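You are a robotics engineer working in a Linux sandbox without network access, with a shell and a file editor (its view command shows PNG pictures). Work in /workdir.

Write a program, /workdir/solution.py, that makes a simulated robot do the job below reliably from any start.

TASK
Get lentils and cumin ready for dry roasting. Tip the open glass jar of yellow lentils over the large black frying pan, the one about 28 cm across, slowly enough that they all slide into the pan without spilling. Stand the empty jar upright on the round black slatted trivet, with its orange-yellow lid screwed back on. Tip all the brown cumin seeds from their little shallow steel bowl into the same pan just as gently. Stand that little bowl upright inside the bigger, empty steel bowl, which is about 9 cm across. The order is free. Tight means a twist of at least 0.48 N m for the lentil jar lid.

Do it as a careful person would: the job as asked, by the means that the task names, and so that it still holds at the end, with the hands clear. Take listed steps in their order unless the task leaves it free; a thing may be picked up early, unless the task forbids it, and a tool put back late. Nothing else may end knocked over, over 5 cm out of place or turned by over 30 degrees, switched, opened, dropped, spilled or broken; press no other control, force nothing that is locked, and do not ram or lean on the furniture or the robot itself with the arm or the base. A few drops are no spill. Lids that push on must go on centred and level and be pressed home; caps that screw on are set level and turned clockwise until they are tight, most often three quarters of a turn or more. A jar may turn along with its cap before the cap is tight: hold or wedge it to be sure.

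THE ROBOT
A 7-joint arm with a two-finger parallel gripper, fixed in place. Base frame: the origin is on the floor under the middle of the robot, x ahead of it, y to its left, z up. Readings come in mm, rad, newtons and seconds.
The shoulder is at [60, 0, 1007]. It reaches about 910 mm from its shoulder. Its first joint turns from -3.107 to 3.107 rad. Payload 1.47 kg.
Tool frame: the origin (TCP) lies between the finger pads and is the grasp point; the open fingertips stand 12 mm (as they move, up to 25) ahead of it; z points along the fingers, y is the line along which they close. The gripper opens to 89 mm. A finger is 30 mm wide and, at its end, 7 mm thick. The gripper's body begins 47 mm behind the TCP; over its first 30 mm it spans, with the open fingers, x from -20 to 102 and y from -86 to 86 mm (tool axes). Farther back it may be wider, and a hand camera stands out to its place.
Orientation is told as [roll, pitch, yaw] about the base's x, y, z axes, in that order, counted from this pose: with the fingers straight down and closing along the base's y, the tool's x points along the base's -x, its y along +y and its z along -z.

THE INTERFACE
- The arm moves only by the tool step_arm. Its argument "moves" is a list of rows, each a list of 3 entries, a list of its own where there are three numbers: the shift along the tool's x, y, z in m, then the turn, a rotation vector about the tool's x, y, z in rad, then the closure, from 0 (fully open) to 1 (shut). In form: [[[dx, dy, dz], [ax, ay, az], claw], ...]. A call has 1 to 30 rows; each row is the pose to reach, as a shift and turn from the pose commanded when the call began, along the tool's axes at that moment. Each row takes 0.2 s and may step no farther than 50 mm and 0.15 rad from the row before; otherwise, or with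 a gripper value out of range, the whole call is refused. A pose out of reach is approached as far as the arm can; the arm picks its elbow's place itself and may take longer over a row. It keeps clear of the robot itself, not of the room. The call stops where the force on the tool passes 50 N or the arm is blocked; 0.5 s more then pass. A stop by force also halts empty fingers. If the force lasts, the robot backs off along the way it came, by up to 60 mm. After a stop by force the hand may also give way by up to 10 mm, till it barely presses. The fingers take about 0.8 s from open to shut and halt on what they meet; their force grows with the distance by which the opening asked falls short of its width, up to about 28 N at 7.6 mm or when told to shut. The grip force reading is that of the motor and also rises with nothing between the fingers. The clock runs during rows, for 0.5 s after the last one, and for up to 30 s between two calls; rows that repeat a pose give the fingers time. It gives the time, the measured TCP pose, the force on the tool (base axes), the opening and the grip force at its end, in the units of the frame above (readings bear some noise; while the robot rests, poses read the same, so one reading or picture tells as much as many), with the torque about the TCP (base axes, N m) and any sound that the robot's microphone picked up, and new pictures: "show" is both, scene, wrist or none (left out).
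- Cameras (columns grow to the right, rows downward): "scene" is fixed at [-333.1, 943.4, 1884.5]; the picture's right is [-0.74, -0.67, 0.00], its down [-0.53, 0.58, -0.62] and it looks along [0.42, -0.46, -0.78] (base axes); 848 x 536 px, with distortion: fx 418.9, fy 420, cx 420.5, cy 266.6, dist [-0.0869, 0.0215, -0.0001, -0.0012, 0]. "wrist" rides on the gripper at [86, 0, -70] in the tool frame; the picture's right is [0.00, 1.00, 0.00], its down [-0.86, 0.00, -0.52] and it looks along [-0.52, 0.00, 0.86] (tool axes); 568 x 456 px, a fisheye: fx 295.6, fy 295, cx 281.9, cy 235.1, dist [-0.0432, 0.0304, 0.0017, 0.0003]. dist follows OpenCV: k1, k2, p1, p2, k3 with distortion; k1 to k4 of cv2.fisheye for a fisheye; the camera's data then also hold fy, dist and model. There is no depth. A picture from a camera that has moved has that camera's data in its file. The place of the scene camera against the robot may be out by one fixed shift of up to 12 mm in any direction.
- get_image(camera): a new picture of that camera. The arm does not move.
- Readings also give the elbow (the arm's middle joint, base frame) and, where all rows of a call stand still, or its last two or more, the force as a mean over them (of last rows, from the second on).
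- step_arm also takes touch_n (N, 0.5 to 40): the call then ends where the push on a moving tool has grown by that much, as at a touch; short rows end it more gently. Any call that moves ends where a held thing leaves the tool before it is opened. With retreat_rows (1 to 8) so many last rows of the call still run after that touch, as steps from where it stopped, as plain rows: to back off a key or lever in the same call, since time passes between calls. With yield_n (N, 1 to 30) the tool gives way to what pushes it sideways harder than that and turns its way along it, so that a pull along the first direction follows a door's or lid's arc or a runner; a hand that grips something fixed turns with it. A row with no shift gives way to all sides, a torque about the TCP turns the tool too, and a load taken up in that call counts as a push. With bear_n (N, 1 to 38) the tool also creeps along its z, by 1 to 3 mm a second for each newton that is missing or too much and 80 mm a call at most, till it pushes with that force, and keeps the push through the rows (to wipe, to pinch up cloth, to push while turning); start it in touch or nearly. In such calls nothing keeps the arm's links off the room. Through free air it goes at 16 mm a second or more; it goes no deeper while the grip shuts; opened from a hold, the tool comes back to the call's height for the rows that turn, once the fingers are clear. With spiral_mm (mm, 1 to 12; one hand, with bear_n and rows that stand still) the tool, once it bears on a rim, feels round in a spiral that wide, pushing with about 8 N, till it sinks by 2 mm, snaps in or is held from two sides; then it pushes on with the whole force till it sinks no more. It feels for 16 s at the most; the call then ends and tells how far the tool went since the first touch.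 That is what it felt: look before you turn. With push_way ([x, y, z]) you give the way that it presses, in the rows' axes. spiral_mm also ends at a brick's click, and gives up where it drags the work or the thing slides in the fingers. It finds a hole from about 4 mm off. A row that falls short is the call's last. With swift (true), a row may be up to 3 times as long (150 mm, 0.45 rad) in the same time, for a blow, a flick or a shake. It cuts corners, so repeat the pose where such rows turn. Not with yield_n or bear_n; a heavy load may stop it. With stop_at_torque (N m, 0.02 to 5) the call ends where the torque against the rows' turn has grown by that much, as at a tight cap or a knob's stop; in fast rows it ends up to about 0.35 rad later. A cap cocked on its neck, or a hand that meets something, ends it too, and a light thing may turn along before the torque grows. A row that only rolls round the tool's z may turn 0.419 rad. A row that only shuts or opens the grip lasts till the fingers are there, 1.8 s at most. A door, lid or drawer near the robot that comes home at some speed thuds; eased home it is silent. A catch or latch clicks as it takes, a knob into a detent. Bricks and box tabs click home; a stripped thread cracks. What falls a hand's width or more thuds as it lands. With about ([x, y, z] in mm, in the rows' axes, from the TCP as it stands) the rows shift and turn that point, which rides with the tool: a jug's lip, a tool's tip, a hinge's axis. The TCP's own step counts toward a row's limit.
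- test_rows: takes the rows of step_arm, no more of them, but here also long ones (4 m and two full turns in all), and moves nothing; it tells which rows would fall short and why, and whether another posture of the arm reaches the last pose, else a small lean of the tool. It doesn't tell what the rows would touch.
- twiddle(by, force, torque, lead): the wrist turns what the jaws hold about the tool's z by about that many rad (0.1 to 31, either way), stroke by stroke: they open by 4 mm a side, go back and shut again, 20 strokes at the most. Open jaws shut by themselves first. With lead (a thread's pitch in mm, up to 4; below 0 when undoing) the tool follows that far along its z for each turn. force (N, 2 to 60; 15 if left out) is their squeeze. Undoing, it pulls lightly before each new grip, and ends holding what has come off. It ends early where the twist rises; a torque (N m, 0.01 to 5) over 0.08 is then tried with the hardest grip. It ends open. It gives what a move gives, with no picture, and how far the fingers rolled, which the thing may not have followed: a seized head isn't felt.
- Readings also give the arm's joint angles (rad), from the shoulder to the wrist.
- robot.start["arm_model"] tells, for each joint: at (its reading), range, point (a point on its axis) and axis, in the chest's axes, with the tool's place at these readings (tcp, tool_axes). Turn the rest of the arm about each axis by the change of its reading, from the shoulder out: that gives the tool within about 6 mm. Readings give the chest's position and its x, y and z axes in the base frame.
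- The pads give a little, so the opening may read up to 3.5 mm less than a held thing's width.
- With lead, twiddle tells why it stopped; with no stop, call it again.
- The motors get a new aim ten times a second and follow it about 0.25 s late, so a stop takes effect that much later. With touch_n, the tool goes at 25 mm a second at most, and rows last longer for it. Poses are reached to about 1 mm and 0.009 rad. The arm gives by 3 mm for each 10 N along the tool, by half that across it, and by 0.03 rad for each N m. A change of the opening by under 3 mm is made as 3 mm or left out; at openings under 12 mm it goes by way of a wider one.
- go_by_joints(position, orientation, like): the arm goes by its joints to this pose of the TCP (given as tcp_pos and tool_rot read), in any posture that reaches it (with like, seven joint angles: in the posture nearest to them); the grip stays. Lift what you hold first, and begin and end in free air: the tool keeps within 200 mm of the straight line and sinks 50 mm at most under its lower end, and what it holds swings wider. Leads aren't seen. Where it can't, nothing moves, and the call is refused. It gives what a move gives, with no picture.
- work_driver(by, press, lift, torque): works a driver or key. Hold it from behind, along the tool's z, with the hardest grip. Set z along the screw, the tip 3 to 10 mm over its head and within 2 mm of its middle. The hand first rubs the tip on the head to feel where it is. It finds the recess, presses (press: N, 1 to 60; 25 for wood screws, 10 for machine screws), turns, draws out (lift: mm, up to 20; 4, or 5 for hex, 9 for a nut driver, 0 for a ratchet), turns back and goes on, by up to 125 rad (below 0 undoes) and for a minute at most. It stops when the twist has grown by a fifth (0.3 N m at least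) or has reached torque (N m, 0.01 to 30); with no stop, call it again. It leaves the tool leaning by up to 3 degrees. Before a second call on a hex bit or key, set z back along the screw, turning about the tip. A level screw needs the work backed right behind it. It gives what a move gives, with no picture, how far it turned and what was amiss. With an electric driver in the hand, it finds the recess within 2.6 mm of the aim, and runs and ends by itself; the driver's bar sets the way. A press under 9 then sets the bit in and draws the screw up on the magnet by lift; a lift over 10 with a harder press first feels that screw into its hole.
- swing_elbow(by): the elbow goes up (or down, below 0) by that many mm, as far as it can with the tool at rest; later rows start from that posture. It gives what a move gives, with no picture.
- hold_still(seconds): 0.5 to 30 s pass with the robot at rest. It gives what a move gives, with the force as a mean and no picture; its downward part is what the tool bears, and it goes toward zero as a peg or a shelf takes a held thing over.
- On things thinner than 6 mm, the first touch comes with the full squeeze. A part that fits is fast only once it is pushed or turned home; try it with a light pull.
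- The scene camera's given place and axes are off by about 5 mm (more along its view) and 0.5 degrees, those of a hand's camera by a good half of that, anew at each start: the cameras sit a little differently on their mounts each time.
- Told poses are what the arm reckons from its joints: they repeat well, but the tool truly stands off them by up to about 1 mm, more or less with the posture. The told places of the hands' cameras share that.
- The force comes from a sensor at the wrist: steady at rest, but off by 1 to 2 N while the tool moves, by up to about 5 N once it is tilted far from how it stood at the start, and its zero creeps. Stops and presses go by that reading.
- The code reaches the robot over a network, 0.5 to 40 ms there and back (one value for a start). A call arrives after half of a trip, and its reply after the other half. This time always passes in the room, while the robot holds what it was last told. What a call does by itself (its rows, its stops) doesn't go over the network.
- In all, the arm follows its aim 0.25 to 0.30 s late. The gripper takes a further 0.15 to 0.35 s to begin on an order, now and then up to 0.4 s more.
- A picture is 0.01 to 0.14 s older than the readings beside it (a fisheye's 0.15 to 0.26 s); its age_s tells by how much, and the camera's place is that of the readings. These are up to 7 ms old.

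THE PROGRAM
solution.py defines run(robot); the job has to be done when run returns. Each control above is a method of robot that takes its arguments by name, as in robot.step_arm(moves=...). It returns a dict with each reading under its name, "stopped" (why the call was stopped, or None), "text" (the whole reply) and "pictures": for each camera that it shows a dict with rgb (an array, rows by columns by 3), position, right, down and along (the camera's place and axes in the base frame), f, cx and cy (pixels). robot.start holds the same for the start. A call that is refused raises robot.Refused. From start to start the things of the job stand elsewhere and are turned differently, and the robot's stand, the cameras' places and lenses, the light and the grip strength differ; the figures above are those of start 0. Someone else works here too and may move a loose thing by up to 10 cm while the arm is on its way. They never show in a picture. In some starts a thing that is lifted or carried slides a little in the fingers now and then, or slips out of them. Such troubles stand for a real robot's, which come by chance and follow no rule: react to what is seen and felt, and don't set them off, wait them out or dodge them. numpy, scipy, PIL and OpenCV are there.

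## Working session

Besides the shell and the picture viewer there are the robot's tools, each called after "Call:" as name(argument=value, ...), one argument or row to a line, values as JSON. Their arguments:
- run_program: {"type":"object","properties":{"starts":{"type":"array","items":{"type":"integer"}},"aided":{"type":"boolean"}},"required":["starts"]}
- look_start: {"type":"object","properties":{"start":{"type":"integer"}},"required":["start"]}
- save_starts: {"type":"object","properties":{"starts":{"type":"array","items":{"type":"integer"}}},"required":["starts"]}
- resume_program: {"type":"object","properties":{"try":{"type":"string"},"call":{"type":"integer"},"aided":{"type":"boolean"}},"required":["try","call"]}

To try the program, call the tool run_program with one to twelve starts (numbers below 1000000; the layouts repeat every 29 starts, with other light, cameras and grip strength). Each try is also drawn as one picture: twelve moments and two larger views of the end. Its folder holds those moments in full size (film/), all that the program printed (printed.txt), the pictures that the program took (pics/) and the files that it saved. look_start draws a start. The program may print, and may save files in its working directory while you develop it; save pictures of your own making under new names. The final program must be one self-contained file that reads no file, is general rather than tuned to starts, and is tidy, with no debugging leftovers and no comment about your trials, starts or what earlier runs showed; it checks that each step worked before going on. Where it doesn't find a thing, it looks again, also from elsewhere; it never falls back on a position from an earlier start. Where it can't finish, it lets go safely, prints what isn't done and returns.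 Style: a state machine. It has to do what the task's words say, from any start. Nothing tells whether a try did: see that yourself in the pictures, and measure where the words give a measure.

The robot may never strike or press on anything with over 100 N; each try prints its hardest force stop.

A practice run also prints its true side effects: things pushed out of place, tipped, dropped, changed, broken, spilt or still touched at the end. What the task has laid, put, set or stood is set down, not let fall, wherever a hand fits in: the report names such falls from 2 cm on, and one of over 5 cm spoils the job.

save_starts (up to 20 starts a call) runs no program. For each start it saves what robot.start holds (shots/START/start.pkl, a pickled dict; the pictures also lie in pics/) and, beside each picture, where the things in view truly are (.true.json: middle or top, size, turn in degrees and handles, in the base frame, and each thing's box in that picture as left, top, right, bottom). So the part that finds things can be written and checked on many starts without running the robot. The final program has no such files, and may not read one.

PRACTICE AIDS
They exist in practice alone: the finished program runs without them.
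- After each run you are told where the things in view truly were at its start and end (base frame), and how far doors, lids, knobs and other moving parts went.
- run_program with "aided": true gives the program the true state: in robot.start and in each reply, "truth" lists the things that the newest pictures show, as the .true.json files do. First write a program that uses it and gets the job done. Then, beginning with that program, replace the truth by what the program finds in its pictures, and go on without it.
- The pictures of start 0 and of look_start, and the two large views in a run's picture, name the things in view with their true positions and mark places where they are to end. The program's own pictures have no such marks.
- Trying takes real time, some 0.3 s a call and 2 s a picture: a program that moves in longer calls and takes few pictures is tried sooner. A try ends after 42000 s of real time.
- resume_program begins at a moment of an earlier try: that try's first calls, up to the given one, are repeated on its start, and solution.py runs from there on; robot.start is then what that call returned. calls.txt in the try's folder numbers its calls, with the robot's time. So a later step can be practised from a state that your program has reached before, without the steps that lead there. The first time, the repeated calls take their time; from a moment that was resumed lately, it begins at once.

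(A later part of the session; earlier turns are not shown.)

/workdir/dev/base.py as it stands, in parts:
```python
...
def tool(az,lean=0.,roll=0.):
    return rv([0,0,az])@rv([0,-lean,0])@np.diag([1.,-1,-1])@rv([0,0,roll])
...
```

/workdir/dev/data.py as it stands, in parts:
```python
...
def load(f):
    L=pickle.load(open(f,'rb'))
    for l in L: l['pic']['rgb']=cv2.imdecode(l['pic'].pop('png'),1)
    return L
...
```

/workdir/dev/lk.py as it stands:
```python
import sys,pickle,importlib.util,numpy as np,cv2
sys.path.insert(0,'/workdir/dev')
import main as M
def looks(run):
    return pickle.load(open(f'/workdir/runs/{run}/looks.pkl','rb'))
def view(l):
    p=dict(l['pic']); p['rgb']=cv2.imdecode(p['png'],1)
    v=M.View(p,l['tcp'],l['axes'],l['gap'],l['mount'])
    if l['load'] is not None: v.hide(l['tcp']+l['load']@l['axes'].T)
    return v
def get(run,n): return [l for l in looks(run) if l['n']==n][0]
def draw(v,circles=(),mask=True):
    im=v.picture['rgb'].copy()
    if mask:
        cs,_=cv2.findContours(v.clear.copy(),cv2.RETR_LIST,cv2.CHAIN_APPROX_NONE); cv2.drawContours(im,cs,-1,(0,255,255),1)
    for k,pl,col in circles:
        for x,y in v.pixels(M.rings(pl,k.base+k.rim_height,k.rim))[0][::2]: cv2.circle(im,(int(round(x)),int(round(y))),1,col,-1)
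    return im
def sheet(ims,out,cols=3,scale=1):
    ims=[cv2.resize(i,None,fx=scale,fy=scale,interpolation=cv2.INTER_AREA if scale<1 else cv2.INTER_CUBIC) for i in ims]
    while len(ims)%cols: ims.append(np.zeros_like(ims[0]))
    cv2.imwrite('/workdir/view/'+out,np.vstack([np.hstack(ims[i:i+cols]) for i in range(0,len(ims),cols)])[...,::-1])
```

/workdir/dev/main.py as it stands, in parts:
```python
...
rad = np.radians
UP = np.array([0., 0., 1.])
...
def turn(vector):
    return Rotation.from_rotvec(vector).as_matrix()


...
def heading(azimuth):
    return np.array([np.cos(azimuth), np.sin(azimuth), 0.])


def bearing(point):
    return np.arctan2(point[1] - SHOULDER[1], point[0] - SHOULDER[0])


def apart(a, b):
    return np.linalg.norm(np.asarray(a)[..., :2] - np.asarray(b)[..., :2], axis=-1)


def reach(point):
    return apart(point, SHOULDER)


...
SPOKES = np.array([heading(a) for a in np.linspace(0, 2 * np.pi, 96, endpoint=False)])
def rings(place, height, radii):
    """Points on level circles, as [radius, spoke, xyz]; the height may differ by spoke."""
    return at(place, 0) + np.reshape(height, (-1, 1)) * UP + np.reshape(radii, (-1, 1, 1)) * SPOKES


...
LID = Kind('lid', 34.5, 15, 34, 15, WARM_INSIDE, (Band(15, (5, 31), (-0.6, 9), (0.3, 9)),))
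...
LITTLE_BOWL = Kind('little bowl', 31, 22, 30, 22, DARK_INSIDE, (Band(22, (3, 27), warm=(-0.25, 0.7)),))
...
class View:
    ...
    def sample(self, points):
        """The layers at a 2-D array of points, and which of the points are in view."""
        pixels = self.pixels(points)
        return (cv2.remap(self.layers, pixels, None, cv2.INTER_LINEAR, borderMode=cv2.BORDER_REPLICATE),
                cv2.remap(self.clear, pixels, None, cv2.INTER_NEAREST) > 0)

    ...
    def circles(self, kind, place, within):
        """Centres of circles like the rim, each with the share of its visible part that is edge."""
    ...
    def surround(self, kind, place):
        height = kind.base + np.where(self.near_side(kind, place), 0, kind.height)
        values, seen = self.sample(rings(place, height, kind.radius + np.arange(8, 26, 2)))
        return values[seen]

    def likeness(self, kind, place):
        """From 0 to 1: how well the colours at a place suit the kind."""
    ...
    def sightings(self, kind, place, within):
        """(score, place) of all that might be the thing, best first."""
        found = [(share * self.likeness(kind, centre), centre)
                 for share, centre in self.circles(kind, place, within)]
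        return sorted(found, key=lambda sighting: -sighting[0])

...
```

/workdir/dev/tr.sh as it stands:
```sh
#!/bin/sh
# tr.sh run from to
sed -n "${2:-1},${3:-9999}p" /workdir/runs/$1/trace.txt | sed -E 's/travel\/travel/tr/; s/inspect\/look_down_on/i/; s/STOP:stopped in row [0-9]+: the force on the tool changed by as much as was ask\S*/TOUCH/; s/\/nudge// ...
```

View /workdir/runs/034_start2/in.png

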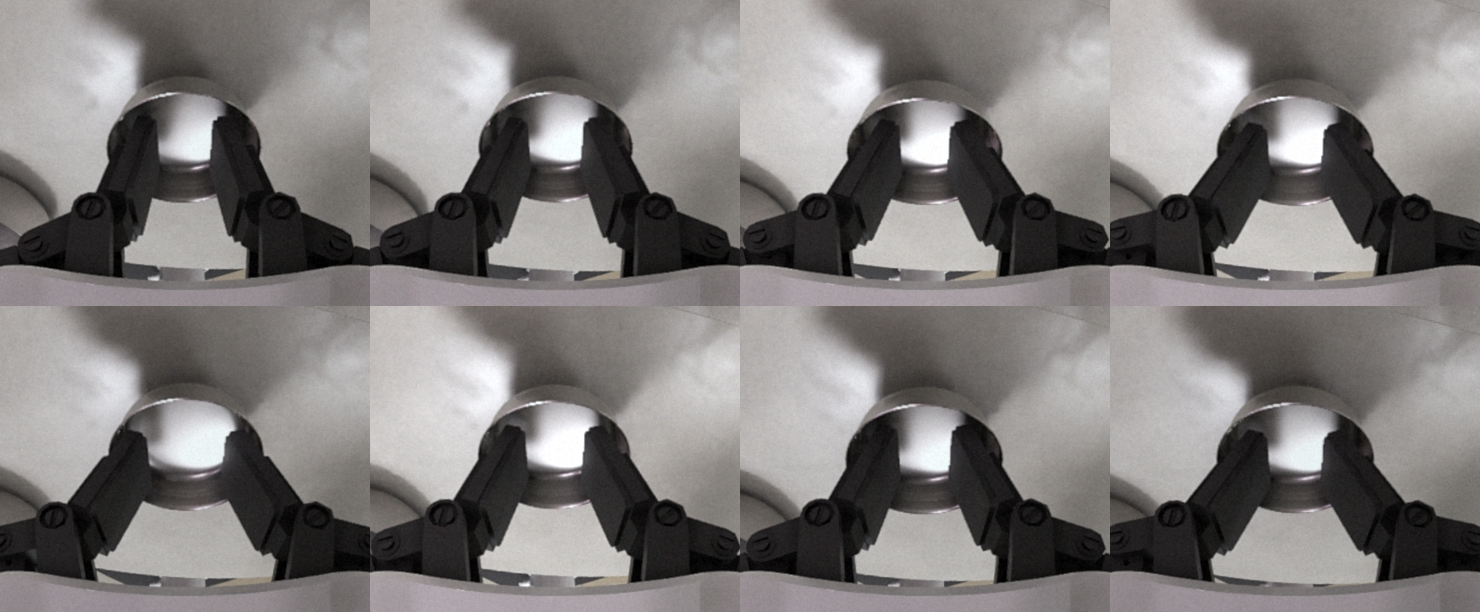

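```bash
cd /workdir; W=220 dev/tr.sh 027_start1 1 900 | grep "empty_bowl\|recover" | awk '$1>600' | sed -E 's/empty_bowl\///' | sed -n 1,60p | cut -c1-190
```

```text
601 1003s shift/stand_at/set_down/go [519.9,10.0,953.8] F[-0.4,0.2,-0.2] T0.0 g61.2 q[0.4,-0.0,-0.4,2.1,-0.0,1.0,-1.6]   | 
602 1004s shift/stand_at/set_down/touch_down [519.9,10.1,953.7] F[-0.3,0.2,-0.2] T0.0 g61.2 q[0.4,-0.0,-0.4,2.1,-0.0,1.0,-1.6]   | 
603 1006s shift/stand_at/set_down/touch_down [520.2,10.1,942.7] F[0.1,0.6,0.8] T0.0 g61.2 q[0.4,-0.0,-0.4,2.1,0.0,1.0,-1.6] TOUCH  | cumin [520,10,926] y-141 t1
604 1007s shift/stand_at/set_down/touch_down [520.2,10.1,942.7] F[-0.5,0.3,2.6] T0.0 g61.2 q[0.4,-0.0,-0.4,2.1,0.0,1.0,-1.6]   | 
605 1008s shift/stand_at/set_down/let_go/set_gap [519.9,9.9,941.5] F[-0.2,0.3,1.1] T0.0 g73.6 q[0.4,-0.0,-0.4,2.1,0.0,1.0,-1.6]   | 
606 1010s shift/stand_at/set_down/let_go/go [519.5,10.1,1001.9] F[0.1,0.2,0.0] T0.0 g73.6 q[0.4,-0.1,-0.4,2.0,-0.0,1.2,-1.5]   | 
607 1012s shift/stand_at/set_down/let_go/set_gap [519.5,10.0,1001.9] F[-0.2,0.1,-0.1] T-0.01 g88.8 q[0.4,-0.1,-0.4,2.0,-0.0,1.2,-1.5]   | 
608 1013s find/i/tr/rise [519.6,9.8,1089.6] F[-0.1,-0.1,-0.1] T0.0 g88.8 q[0.4,-0.1,-0.4,1.8,-0.0,1.4,-1.6]   | 
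609 1018s find/i/tr/go [463.5,8.7,1090.2] F[-0.3,0.3,-0.3] T-0.03 g88.8 q[0.2,-0.5,-0.1,2.3,-0.1,1.0,0.1]   | 
610 look find/i/look 
611 1020s empty/take/travel/rise [462.8,8.9,1139.6] F[-0.4,0.4,-0.3] T-0.03 g88.8 q[0.2,-0.5,-0.1,2.1,-0.1,1.2,0.1]   | 
612 1021s empty/take/travel/unfold [511.6,10.5,1139.9] F[-0.8,1.4,-0.5] T-0.17 g88.8 q[0.0,-0.7,-0.0,2.5,0.0,0.4,-0.0]   | 
613 1022s empty/take/tr/go [511.8,10.4,1090.5] F[-1.1,1.0,-0.7] T-0.11 g88.8 q[0.0,-0.6,-0.0,2.7,0.0,0.2,-0.0]   | 
614 1024s empty/take/tr/go [511.5,10.9,1005.1] F[-0.7,1.4,-0.3] T-0.15 g88.8 q[0.0,-0.5,0.0,2.8,0.0,-0.1,0.0]   | 
615 look empty/take/look 
616 1026s empty/take/set_gap [511.5,10.9,1005.1] F[-0.8,1.3,-0.3] T-0.18 g73.6 q[0.0,-0.5,0.0,2.8,0.0,-0.1,0.0]   | 
617 1029s empty/take/go [511.6,11.0,946.3] F[-0.8,1.5,-0.4] T-0.17 g73.6 q[0.0,-0.3,0.0,2.9,0.0,-0.3,0.0]   | 
618 1030s empty/take/set_gap [511.5,10.9,946.5] F[-0.8,1.4,-0.2] T-0.17 g60.8 q[0.0,-0.3,0.0,2.9,0.0,-0.3,-0.0]   | cumin [520,12,926] y-139 t0
619 1032s empty/take [511.5,10.9,946.5] F[-0.8,1.5,-0.2] T-0.16 g60.8 q[0.0,-0.3,0.0,2.9,0.0,-0.3,0.0]   | 
620 1033s empty/lift/go [511.4,10.6,976.9] F[-0.8,1.3,-0.9] T-0.15 g60.8 q[0.0,-0.4,-0.0,2.8,-0.0,-0.2,0.0]   | cumin [520,12,956] y-139 t1
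621 1034s empty/pour/tr/rise [512.0,10.3,1025.8] F[-0.8,1.1,-0.9] T-0.13 g60.8 q[0.0,-0.5,0.0,2.8,-0.0,-0.0,0.0]   | cumin [521,11,1005] y-139 t0
622 1040s empty/pour/tr/go [456.7,445.3,1079.7] F[-0.9,1.3,0.7] T-0.16 g60.4 q[0.7,-0.1,0.2,2.2,0.1,0.1,-0.1]   | cumin [461,452,1059] y-89 t1
623 1043s empty/pour/go [458.2,445.2,1080.6] F[-0.9,1.2,0.5] T-0.16 g60.4 q[0.7,-0.1,0.1,2.2,0.1,0.1,-0.6]   | cumin [467,449,1061] y-72 t22
624 look empty/pour/look 
625 1045s empty/pour/go [501.1,493.4,1064.6] F[-1.5,2.3,1.1] T-0.38 g60.4 q[0.6,0.3,0.2,2.2,0.0,-0.8,-0.6]   | cumin [516,504,1052] y-76 t40
626 1050s empty/pour/go [501.4,493.6,1054.8] F[-1.1,2.3,1.1] T-0.33 g60.4 q[0.8,0.4,0.1,2.2,-0.0,-0.9,-1.2]   | cumin [520,502,1048] y-76 t65
627 1056s empty/pour/go [501.3,493.8,1054.8] F[-1.3,2.5,1.3] T-0.39 g60.4 q[0.9,0.4,-0.1,2.2,-0.0,-0.9,-1.8]   | cumin [521,503,1056] y-104 t99
628 1063s empty/pour/go [500.4,494.1,1055.6] F[-1.2,2.4,1.3] T-0.38 g60.4 q[1.1,0.4,-0.3,2.2,-0.1,-0.9,-2.5]   | cumin [517,507,1063] y-166 t126
629 1064s empty/pour/go [501.4,493.6,1054.4] F[-1.3,2.6,1.4] T-0.41 g60.4 q[1.1,0.4,-0.3,2.2,-0.1,-0.9,-2.5]   | 
630 1070s empty/pour/go [501.0,494.0,1080.1] F[-0.6,1.2,0.4] T-0.15 g60.0 q[1.1,0.1,-0.2,2.0,0.1,0.2,-0.1]   | cumin [505,500,1060] y-88 t2
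631 1076s empty/stand_at/tr/go [510.8,9.9,1024.3] F[-0.8,1.1,-0.7] T-0.18 g60.0 q[0.1,-0.5,-0.2,2.8,-0.6,0.0,0.4]   | cumin [518,10,1004] y-135 t2
632 1078s empty/stand_at/set_down/go [510.8,9.9,965.8] F[-0.5,1.4,-0.9] T-0.15 g60.0 q[-0.2,-0.3,0.1,2.8,-0.6,-0.3,0.5]   | cumin [518,10,945] y-135 t2
633 1079s empty/stand_at/set_down/touch_down [510.8,10.0,966.1] F[-0.6,1.2,-0.8] T-0.14 g60.0 q[-0.2,-0.3,0.1,2.8,-0.6,-0.3,0.5]   | 
634 1082s empty/stand_at/set_down/touch_down [511.4,9.6,947.2] F[-0.3,1.4,0.4] T-0.16 g60.0 q[-0.4,-0.3,0.3,2.9,-0.5,-0.4,0.4] TOUCH  | cumin [519,10,927] y-135 t2
635 1083s empty/stand_at/set_down/touch_down [511.4,9.6,947.1] F[-0.4,1.5,1.6] T-0.18 g60.0 q[-0.4,-0.3,0.3,2.9,-0.5,-0.4,0.4]   | 
636 1085s empty/stand_at/set_down/let_go/set_gap [510.9,9.6,946.2] F[-0.4,1.3,0.3] T-0.16 g74.0 q[-0.4,-0.3,0.3,2.9,-0.5,-0.4,0.4]   | cumin [518,11,926] y-135 t0
637 1087s empty/stand_at/set_down/let_go/go [511.1,9.8,1006.2] F[-0.6,1.3,-0.4] T-0.16 g74.0 q[0.1,-0.5,-0.2,2.8,-0.6,-0.1,0.5]   | 
638 1088s empty/stand_at/set_down/let_go/set_gap [511.2,9.8,1006.3] F[-0.6,1.2,-0.6] T-0.14 g88.8 q[0.1,-0.5,-0.2,2.8,-0.6,-0.1,0.5]   | 
639 1090s find/i/travel/rise [511.6,10.3,1139.8] F[-0.8,1.1,-0.4] T-0.14 g88.8 q[0.4,-0.7,-0.3,2.5,-0.5,0.4,0.3]   | 
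640 1092s find/i/travel/unfold [463.5,8.8,1140.1] F[-0.3,0.4,-0.6] T-0.03 g88.8 q[0.0,-0.5,0.0,2.1,-0.0,1.2,0.0]   | 
641 1093s find/i/tr/go [462.8,8.8,1089.6] F[0.0,0.5,-0.5] T-0.02 g88.8 q[0.0,-0.5,0.0,2.3,0.0,1.0,0.0]   | 
642 look find/i/look 
643 1094s find/i/tr/go [426.2,-71.4,1089.3] F[-0.3,0.3,-0.6] T-0.03 g88.8 q[-0.1,-0.6,-0.1,2.4,-0.1,1.1,0.0]   | 
644 look find/i/look 
645 1096s find/i/tr/go [464.1,1.7,1090.6] F[-0.1,0.8,-0.4] T-0.03 g88.8 q[0.0,-0.5,-0.0,2.3,0.0,1.0,0.0]   | 
646 look find/i/look 
647 1099s find/sweep/tr/go [488.3,-198.8,1231.8] F[-0.3,0.2,-0.8] T-0.04 g88.8 q[-0.2,-0.4,-0.2,1.9,-0.1,1.1,0.1]   | 
648 look find/sweep/look 
649 1102s find/sweep/tr/go [515.9,122.2,1231.2] F[-0.4,1.0,-0.3] T-0.07 g88.8 q[0.1,-0.4,0.1,1.9,0.1,1.1,-0.0]   | 
650 look find/sweep/look 
651 1106s find/sweep/tr/go [329.3,386.2,1231.7] F[-0.5,0.9,0.4] T-0.07 g88.8 q[0.4,-0.4,0.4,1.9,0.2,1.1,-0.2]   | 
652 look find/sweep/look 
653 1109s find/sweep/tr/go [19.0,469.6,1231.6] F[-0.8,0.5,1.2] T-0.02 g88.8 q[0.8,-0.5,0.6,1.8,0.4,1.2,-0.3]   | 
654 look find/sweep/look 
655 1115s find/search/i/tr/go [455.6,8.6,1089.9] F[-0.4,-0.0,-0.5] T-0.03 g88.8 q[0.0,-0.6,0.0,2.3,0.0,1.0,-0.0]   | 
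656 look find/search/i/look 
657 1116s find/search/i/tr/go [426.2,-70.3,1089.9] F[-0.4,0.1,-0.7] T-0.03 g88.8 q[-0.1,-0.6,-0.1,2.4,-0.1,1.1,0.0]   | 
658 look find/search/i/look 
659 1118s find/search/i/tr/go [465.2,2.6,1089.6] F[-0.1,0.5,-0.4] T-0.01 g88.8 q[0.0,-0.5,0.0,2.3,0.0,1.0,0.0]   | 
660 look find/search/i/look 
```

```bash
cd /workdir; cat > /tmp/a.py <<'EOF'
import sys; sys.path.insert(0,'/workdir/dev')
from lk import *
L=[l for l in looks('027_start4') if l['tag'].startswith('nest') ]
ims=[]
for l in L[:12]:
    v=view(l); t=np.array(l['truth']['cumin']['centre'][:2],float)
    s=v.sightings(M.LITTLE_BOWL,t,135)
    print(l['n'],l['tag'][-45:],t,[(round(a,2),b.round()) for a,b in s[:3]],[(round(a,2),b.round()) for a,b in v.circles(M.LITTLE_BOWL,t,10)[:1]],round(v.likeness(M.LITTLE_BOWL,t),2))
    ims.append(draw(v,[(M.LITTLE_BOWL,t,(0,255,0))],mask=False))
sheet(ims[1:7],'a.png',3,0.8)
EOF
python /tmp/a.py
```

```text
292 nest_bowl/find/inspect/look_down_on/look [345. 441.] [(np.float32(0.62), array([343., 441.])), (np.float32(0.47), array([329., 437.])), (np.float32(0.36), array([328., 449.]))] [(np.float32(0.62), array([343., 441.]))] 1.0
294 nest_bowl/find/inspect/look_down_on/look [345. 441.] [(np.float32(0.64), array([344., 440.])), (np.float32(0.53), array([347., 446.])), (np.float32(0.44), array([342., 433.]))] [(np.float32(0.64), array([344., 440.]))] 1.0
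297 nest_bowl/take/look [345. 441.] [(np.float32(0.84), array([346., 441.])), (np.float32(0.54), array([214., 460.])), (np.float32(0.45), array([361., 448.]))] [(np.float32(0.84), array([346., 441.]))] 1.0
306 nest_bowl/find/inspect/look_down_on/look [266. 386.] [(np.float32(0.58), array([265., 384.])), (np.float32(0.5), array([137., 346.])), (np.float32(0.48), array([254., 398.]))] [(np.float32(0.58), array([265., 384.]))] 1.0
308 nest_bowl/find/inspect/look_down_on/look [266. 386.] [(np.float32(0.75), array([266., 386.])), (np.float32(0.63), array([280., 394.])), (np.float32(0.55), array([181., 440.]))] [(np.float32(0.75), array([265., 386.]))] 1.0
310 nest_bowl/find/inspect/look_down_on/look [266. 386.] [(np.float32(0.66), array([183., 437.])), (np.float32(0.64), array([265., 385.])), (np.float32(0.5), array([271., 389.]))] [(np.float32(0.64), array([264., 385.]))] 1.0
312 nest_bowl/find/sweep/look [266. 386.] [(np.float32(0.57), array([170., 445.])), (np.float32(0.31), array([155., 438.]))] [] 0.0
314 nest_bowl/find/sweep/look [266. 386.] [(np.float32(0.64), array([279., 392.])), (np.float32(0.63), array([265., 385.])), (np.float32(0.43), array([263., 395.]))] [(np.float32(0.64), array([265., 385.]))] 1.0
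316 nest_bowl/find/sweep/look [266. 386.] [] [] 1.0
318 nest_bowl/find/sweep/look [266. 386.] [] [] 0.0
320 st_bowl/find/search/inspect/look_down_on/look [266. 386.] [(np.float32(0.67), array([183., 436.])), (np.float32(0.54), array([265., 386.])), (np.float32(0.48), array([269., 391.]))] [(np.float32(0.54), array([265., 386.]))] 1.0
325 nest_bowl/find/inspect/look_down_on/look [266. 386.] [(np.float32(0.56), array([264., 384.])), (np.float32(0.51), array([266., 393.])), (np.float32(0.49), array([137., 346.]))] [(np.float32(0.56), array([264., 384.]))] 1.0
```

View /workdir/view/a.png

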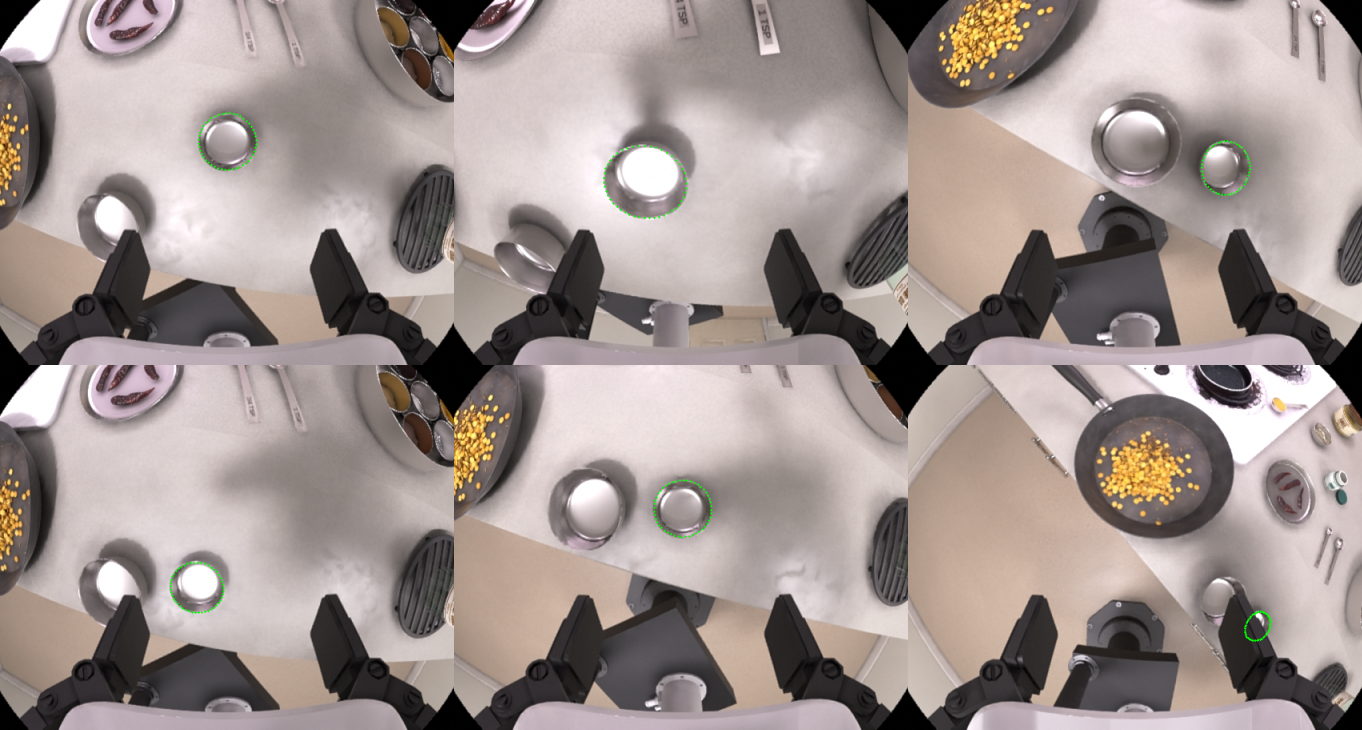

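```bash
cd /workdir; cat > /tmp/b.py <<'EOF'
import sys; sys.path.insert(0,'/workdir/dev')
from lk import *
L=[l for l in looks('027_start1') if 640<l['n']<662 and 'down' in l['tag']]
ims=[]
for l in L[:3]:
    v=view(l); t=np.array(l['truth']['cumin']['centre'][:2],float)
    s=v.sightings(M.LITTLE_BOWL,t,135)
    print(l['n'],l['tag'][-45:],t,[(round(float(a),2),b.round()) for a,b in s[:3]])
    ims.append(draw(v,[(M.LITTLE_BOWL,t,(0,255,0)),(M.LITTLE_BOWL,s[0][1],(255,0,0))],mask=False))
sheet(ims,'b.png',3,0.8)
EOF
python /tmp/b.py; cat dev/data.py
```

```text
642 empty_bowl/find/inspect/look_down_on/look [518.  11.] [(0.91, array([485., -77.])), (0.61, array([518.,  11.])), (0.46, array([524.,  14.]))]
644 empty_bowl/find/inspect/look_down_on/look [518.  11.] [(0.67, array([523.,   1.])), (0.66, array([519.,  11.])), (0.46, array([511.,   4.]))]
646 empty_bowl/find/inspect/look_down_on/look [518.  11.] [(0.92, array([484., -77.])), (0.68, array([518.,  11.])), (0.48, array([524.,   5.]))]
import pickle,glob,cv2,numpy as np
def load(f):
    L=pickle.load(open(f,'rb'))
    for l in L: l['pic']['rgb']=cv2.imdecode(l['pic'].pop('png'),1)
    return L
SETS=sorted(glob.glob('/workdir/runs/02[01]_start*/looks.pkl'))
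NAME={'jar':'lentil jar','lid':'lentil jar lid','cumin':'cumin bowl','steel':'steel serving bowl','trivet':'trivet','pan':'frying pan'}
def where(T,n):
    x=T[NAME[n]]; c=np.array(x['centre'][:2])
    if n=='pan': a=np.radians(x['yaw']); c=c-88*np.array([np.cos(a),np.sin(a)])
    return c
```

View /workdir/view/b.png

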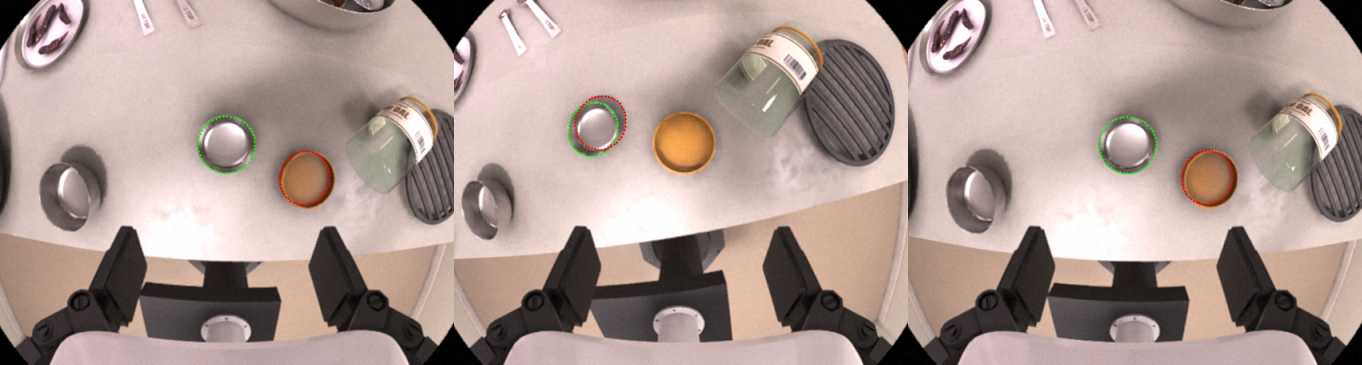

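```bash
cd /workdir; W=220 dev/tr.sh 027_start4 293 304 | sed -E 's/ q\[[^]]*\]//'; cat > /tmp/c.py <<'EOF'
import sys; sys.path.insert(0,'/workdir/dev')
from lk import *
from main import *
from scipy.optimize import minimize
import time
def held(v,tcp,tool):
    def misfit(p,width):
        axes=tool@turn([0,p[2]/50,0]); centre=tcp+tool@[p[0],0,p[1]]
        near=SPOKES@axes.T@(v.origin-centre)>LID.radius
        radii=LID.rim+width*np.array([-1,-.6,-.2,.2,.6,1])
        pts=centre+(radii[:,None,None]*SPOKES+np.outer(near-0.5,UP)*LID.height)@axes.T
        w=v.sample(pts)[0][...,1]
        return -np.clip(w[:3]-w[3:],-0.3,1.0).mean()
    p=np.array([0,13.,0])
    for width in (8,4,1.5):
        r=minimize(misfit,p,args=(width,),method='Nelder-Mead',options=dict(initial_simplex=p+np.vstack([np.zeros(3),np.eye(3)*width/2]),xatol=0.05,fatol=1e-3)); p=r.x
    return p,r.fun
ims=[]
for run in ['024_start0','025_start0']+['027_start%d'%s for s in range(1,7)]:
    try: L=[l for l in looks(run) if l['tag'].startswith('cap_jar') and l['load'] is not None]
    except Exception as e: continue
    for l in L:
        v=view(l); t=time.time(); p,f=held(v,l['tcp'],l['axes'])
        T=l['truth']['lid']
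        print(run,p.round(1),'tilt %.1f'%np.degrees(p[2]/50),round(f,2),'truth',((np.array(T['centre'])-l['tcp'])@l['axes']).round(1),T['tilt'],'%.2fs'%(time.time()-t))
EOF
python /tmp/c.py
cat > /tmp/d.py <<'EOF'
import numpy as np
from scipy.special import expit
rng=np.random.default_rng(0)
ticks=np.arange(-12,12.1,.25); S=np.dstack(np.meshgrid(ticks,ticks)).reshape(-1,2); D=np.linalg.norm(S,axis=1)
def trial(g,s0,pw,a,b,c):
    w=(1+D**2/s0)**-pw; tilt=rng.uniform(0,6.3)
    for n in range(1,21):
        p=w@S/w.sum()+rng.normal(0,.42,2); d=np.linalg.norm(g-p)
        if d<1.15: return n
        ang=np.arctan2(*(g-p)[::-1]); half=np.arccos(1.15/d)
        off=np.clip((tilt-ang+np.pi)%(2*np.pi)-np.pi,-half,half)
        an=ang+off+rng.normal(0,.22); u=np.array([np.cos(an),np.sin(an)])
        q=p+rng.normal(0,.25,2)
        w=w*(c+expit(((S-q)@u-1)/(a+b*np.linalg.norm(S-q,axis=1))))
    return 21
for prm in ((2,2,.2,.15,.01),(4,2,.2,.15,.01),(4,2.5,.2,.1,.01),(4,2,.2,.1,.003),(6,3,.2,.1,.003),(2,1.5,.2,.1,.01)):
    out=[]
    for e in (1,1.5,2,3,4.5,7):
        r=[trial(e*np.array([np.cos(t),np.sin(t)]),*prm) for t in rng.uniform(0,6.3,150)]
        out.append('%.1f/%d'%(np.mean(r),np.percentile(r,98)))
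    print(prm,out)
EOF
python /tmp/d.py
```

```text
293 513s nest_bowl/find/i/tr/go [314.0,391.3,1090.4] F[-0.4,0.6,0.4] T-0.05 g88.4   | 
294 look nest_bowl/find/i/look 
295 514s nest_bowl/take/tr/go [367.2,424.5,1090.0] F[-0.2,-0.1,-0.5] T0.0 g88.4   | 
296 516s nest_bowl/take/tr/go [367.5,424.3,1012.2] F[-0.5,0.5,-0.2] T0.0 g88.4   | 
297 look nest_bowl/take/look 
298 518s nest_bowl/take/set_gap [367.5,424.4,1012.4] F[-0.5,0.5,0.2] T0.0 g23.5   | 
299 521s nest_bowl/take/go [367.2,424.6,952.7] F[0.0,0.2,0.3] T0.0 g23.5   | cumin [266,386,926] y-148 t0
300 522s nest_bowl/take/set_gap [367.3,425.1,953.0] F[-0.5,0.5,0.1] T0.0 g0.0   | 
301 523s nest_bowl/take [367.3,425.1,952.9] F[-0.5,0.6,0.0] T0.0 g0.0   | 
302 524s recover/set_gap [367.3,425.1,952.9] F[-0.5,0.6,0.0] T-0.01 g11.9   | 
303 528s recover/rise [367.4,424.3,1090.2] F[-0.6,0.5,-0.3] T-0.01 g11.9   | 
304 529s recover/set_gap [367.4,424.3,1090.5] F[-0.6,0.5,-0.1] T-0.01 g88.7   | 
024_start0 [-0.1 14.2  0.8] tilt 1.0 -0.42 truth [ 0.7  0.1 14.6] 20 0.01s
027_start1 [ 0.9 14.6 -2. ] tilt -2.2 -0.38 truth [ 0.3  0.2 13.9] 20 0.01s
027_start2 [-2.2 13.1 -1.2] tilt -1.4 -0.37 truth [ 0.7 -0.  13.5] 20 0.01s
027_start3 [-1.2 14.4 -1.5] tilt -1.8 -0.37 truth [ 1.4  0.3 12.4] 20 0.01s
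027_start4 [-1.9 13.6  0.2] tilt 0.2 -0.41 truth [-0.6  0.1 12.7] 20 0.01s
027_start5 [-0.4 13.8 -0.7] tilt -0.8 -0.36 truth [-0.3  0.  13.7] 20 0.01s
027_start6 [-1.6 13.7 -1.7] tilt -2.0 -0.35 truth [ 0.7  0.5 13.4] 20 0.01s
(2, 2, 0.2, 0.15, 0.01) ['1.7/5', '2.7/6', '4.2/10', '6.1/12', '9.1/20', '11.9/21']
(4, 2, 0.2, 0.15, 0.01) ['2.2/7', '3.5/9', '4.5/10', '6.4/14', '8.6/15', '11.1/21']
(4, 2.5, 0.2, 0.1, 0.01) ['1.7/5', '3.0/8', '4.2/10', '5.8/11', '8.4/21', '12.7/21']
(4, 2, 0.2, 0.1, 0.003) ['2.1/6', '3.7/8', '4.8/12', '6.4/11', '8.1/17', '11.4/21']
(6, 3, 0.2, 0.1, 0.003) ['1.9/5', '2.7/6', '3.7/7', '5.5/10', '7.8/14', '11.2/21']
(2, 1.5, 0.2, 0.1, 0.01) ['2.6/8', '4.5/12', '5.5/10', '7.6/17', '9.5/21', '11.4/21']
```

```bash
cd /workdir; cat > /tmp/e.py <<'EOF'
import sys,glob,json; sys.path.insert(0,'/workdir/dev')
from lk import *
from main import *
rows=[]
def prof(v,p):
    a=np.median(v.surround(LITTLE_BOWL,p),0); out=[]
    for h,r in ((3,(2,18)),(22,(25,28.5)),(22,(31.5,34))):
        val,seen=v.sample(rings(p,h,np.linspace(*r,6))); out+=list((np.median(val[seen],0)-a)[:2]) if seen.any() else [0,0]
    return np.round(out,2)
for run in ['024_start0','025_start0','026_start0']+['027_start%d'%s for s in range(1,7)]:
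    try: L=looks(run)
    except: continue
    k=[i for i,l in enumerate(L) if l['tag'].startswith('empty_bowl') and 'pour' in l['tag']]
    if not k: continue
    n=0
    for l in L[k[-1]+1:]:
        T=l['truth']['cumin']; t=np.array(T['centre'][:2],float)
        if l['load'] is not None or T['centre'][2]>927 or 'sweep' in l['tag']: continue
        v=view(l)
        if apart(v.origin,t)>120: continue
        n+=1
        if n>3: break
        c=v.circles(LITTLE_BOWL,t,135)
        for s,p in c[:3]:
            print(run,l['n'],'TRUE ' if apart(p,t)<4 else 'f%4d'%apart(p,t),'%.2f'%s,prof(v,p))
B=[]
for f in glob.glob('/workdir/shots/*/pics/*scene*.true.json'):
    T=json.load(open(f)); T=T if isinstance(T,list) else T.get('things',T)
    for x in T:
        if x['name'] in ('lentil jar','cumin bowl','steel serving bowl','trivet','frying pan','lentil jar lid'):
            c=np.array(x['centre'][:2])
            if x['name']=='frying pan': c=c-88*heading(rad(x['yaw']))[:2]
            B.append((x['name'],np.degrees(bearing(c)),reach(c)))
for n in set(b[0] for b in B):
    a=np.array([b[1:] for b in B if b[0]==n]); print(n,a.min(0).round(),a.max(0).round())
EOF
python /tmp/e.py
```

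```text
024_start0 216 TRUE  0.59 [-0.12 -0.01 -0.49  0.03 -0.14  0.  ]
024_start0 216 f   7 0.48 [-0.05 -0.02 -0.38  0.01 -0.28  0.02]
024_start0 216 f   8 0.41 [-0.15 -0.01 -0.04 -0.02 -0.08 -0.  ]
024_start0 222 TRUE  0.58 [-0.15 -0.01 -0.59  0.03 -0.16 -0.  ]
024_start0 222 f   6 0.49 [-0.1  -0.02 -0.39  0.02 -0.29  0.02]
024_start0 222 f   8 0.46 [-0.16 -0.   -0.06 -0.01 -0.07 -0.  ]
024_start0 225 TRUE  0.81 [ 0.28 -0.14 -0.42  0.03 -0.04 -0.01]
024_start0 225 f  16 0.48 [ 0.32 -0.14 -0.4   0.01 -0.15  0.01]
024_start0 225 f  20 0.39 [ 0.   -0.03 -0.16 -0.01 -0.08 -0.  ]
027_start1 642 f  94 0.91 [-0.33  0.56 -0.51  0.46 -0.51  0.33]
027_start1 642 TRUE  0.61 [-0.03 -0.01 -0.54  0.02 -0.1  -0.  ]
027_start1 642 f   6 0.46 [ 0.01 -0.02 -0.4   0.01 -0.32  0.01]
027_start1 644 f 100 0.91 [-0.16  0.89 -0.53  0.81 -0.33  0.43]
027_start1 644 f  11 0.67 [-0.21  0.   -0.44  0.01 -0.16  0.01]
027_start1 644 TRUE  0.66 [-0.21  0.01 -0.49  0.02 -0.16  0.01]
027_start1 646 f  94 0.92 [-0.34  0.63 -0.53  0.52 -0.48  0.38]
027_start1 646 TRUE  0.68 [-0.01 -0.02 -0.55  0.02 -0.1  -0.  ]
027_start1 646 f   8 0.48 [ 0.18 -0.04 -0.32  0.   -0.24  0.01]
027_start2 177 TRUE  0.65 [-0.1  -0.01 -0.57  0.03 -0.14  0.  ]
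027_start2 177 f   6 0.49 [-0.03 -0.02 -0.39  0.01 -0.33  0.02]
027_start2 177 f   9 0.45 [-0.16 -0.   -0.03 -0.01 -0.08 -0.01]
027_start2 181 TRUE  0.62 [-0.13 -0.01 -0.53  0.02 -0.12 -0.  ]
027_start2 181 f   6 0.49 [-0.   -0.03 -0.36  0.01 -0.26  0.02]
027_start2 181 f   8 0.42 [-0.16 -0.   -0.05 -0.01 -0.09 -0.01]
027_start2 184 TRUE  0.83 [ 0.3  -0.04 -0.46  0.03 -0.03 -0.01]
027_start2 184 f  15 0.54 [ 0.33 -0.05 -0.41  0.01 -0.17  0.01]
027_start2 184 f   7 0.39 [ 0.31 -0.05 -0.11 -0.   -0.37  0.01]
027_start3 195 TRUE  0.60 [-0.19  0.01 -0.57  0.02 -0.13  0.  ]
027_start3 195 f   6 0.58 [-0.08 -0.01 -0.38  0.   -0.24  0.  ]
027_start3 195 f   7 0.46 [-0.23  0.01 -0.13  0.   -0.07  0.01]
027_start3 199 f   6 0.59 [-0.08 -0.01 -0.37  0.   -0.25  0.01]
027_start3 199 TRUE  0.59 [-0.19  0.   -0.52  0.01 -0.14  0.  ]
027_start3 199 f   8 0.45 [-0.24  0.01 -0.12  0.   -0.09  0.  ]
027_start3 202 TRUE  0.73 [ 0.3  -0.06 -0.31  0.01 -0.05 -0.  ]
027_start3 202 f  18 0.49 [ 0.29 -0.06 -0.31  0.   -0.06 -0.  ]
027_start3 202 f 102 0.44 [-0.45  0.07 -0.02  0.   -0.05  0.  ]
027_start4 290 TRUE  0.63 [-0.12 -0.01 -0.53  0.02 -0.14 -0.  ]
027_start4 290 f   5 0.53 [-0.06 -0.02 -0.42  0.01 -0.34  0.01]
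027_start4 290 f   7 0.48 [-0.15 -0.   -0.07 -0.01 -0.09 -0.  ]
027_start4 294 TRUE  0.64 [-0.14 -0.   -0.56  0.02 -0.13 -0.  ]
027_start4 294 f   5 0.53 [-0.08 -0.01 -0.41  0.01 -0.31  0.01]
027_start4 294 f   7 0.44 [-0.16 -0.   -0.06 -0.01 -0.09 -0.  ]
027_start4 297 TRUE  0.84 [ 0.15 -0.05 -0.45  0.03 -0.04 -0.  ]
027_start4 297 f 131 0.54 [-0.8   0.03 -0.69  0.03 -0.43  0.02]
027_start4 297 f  17 0.45 [ 0.19 -0.05 -0.33  0.   -0.1  -0.  ]
027_start5 220 TRUE  0.67 [-0.11 -0.02 -0.53  0.03 -0.13 -0.  ]
027_start5 220 f 133 0.51 [ 0.11 -0.    0.04 -0.01 -0.13  0.  ]
027_start5 220 f 134 0.49 [ 0.12  0.01  0.07  0.    0.   -0.  ]
027_start5 224 TRUE  0.63 [-0.11 -0.02 -0.56  0.03 -0.12 -0.  ]
027_start5 224 f 133 0.50 [ 0.1   0.    0.02  0.   -0.12  0.  ]
027_start5 224 f   6 0.50 [-0.03 -0.03 -0.4   0.02 -0.28  0.02]
027_start5 227 TRUE  0.84 [ 0.28  0.01 -0.45  0.02 -0.02 -0.01]
027_start5 227 f  16 0.53 [ 0.3   0.   -0.4   0.   -0.15  0.  ]
027_start5 227 f 114 0.39 [-0.69  0.08 -0.13  0.02 -0.25  0.01]
027_start6 302 TRUE  0.59 [-0.14  0.   -0.53  0.02 -0.15  0.  ]
027_start6 302 f   6 0.48 [-0.09 -0.   -0.41  0.02 -0.31  0.01]
027_start6 302 f   6 0.47 [-0.14  0.   -0.08 -0.   -0.09  0.  ]
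027_start6 306 TRUE  0.59 [-0.13  0.   -0.53  0.03 -0.14  0.  ]
027_start6 306 f   6 0.54 [-0.02 -0.02 -0.38  0.01 -0.25  0.01]
027_start6 306 f   7 0.47 [-0.16  0.01 -0.05 -0.   -0.07  0.  ]
027_start6 309 TRUE  0.83 [ 0.25 -0.08 -0.44  0.03 -0.05 -0.  ]
027_start6 309 f 132 0.50 [-0.56  0.04 -0.51  0.04 -0.75  0.01]
027_start6 309 f  16 0.50 [ 0.28 -0.08 -0.39  0.02 -0.14  0.  ]
frying pan [ 46. 595.] [ 95. 743.]
trivet [-45. 503.] [ 26. 662.]
lentil jar lid [  7. 363.] [ 63. 486.]
cumin bowl [ -4. 453.] [ 74. 648.]
lentil jar [-14. 345.] [ 56. 617.]
steel serving bowl [ 25. 380.] [ 85. 612.]
```

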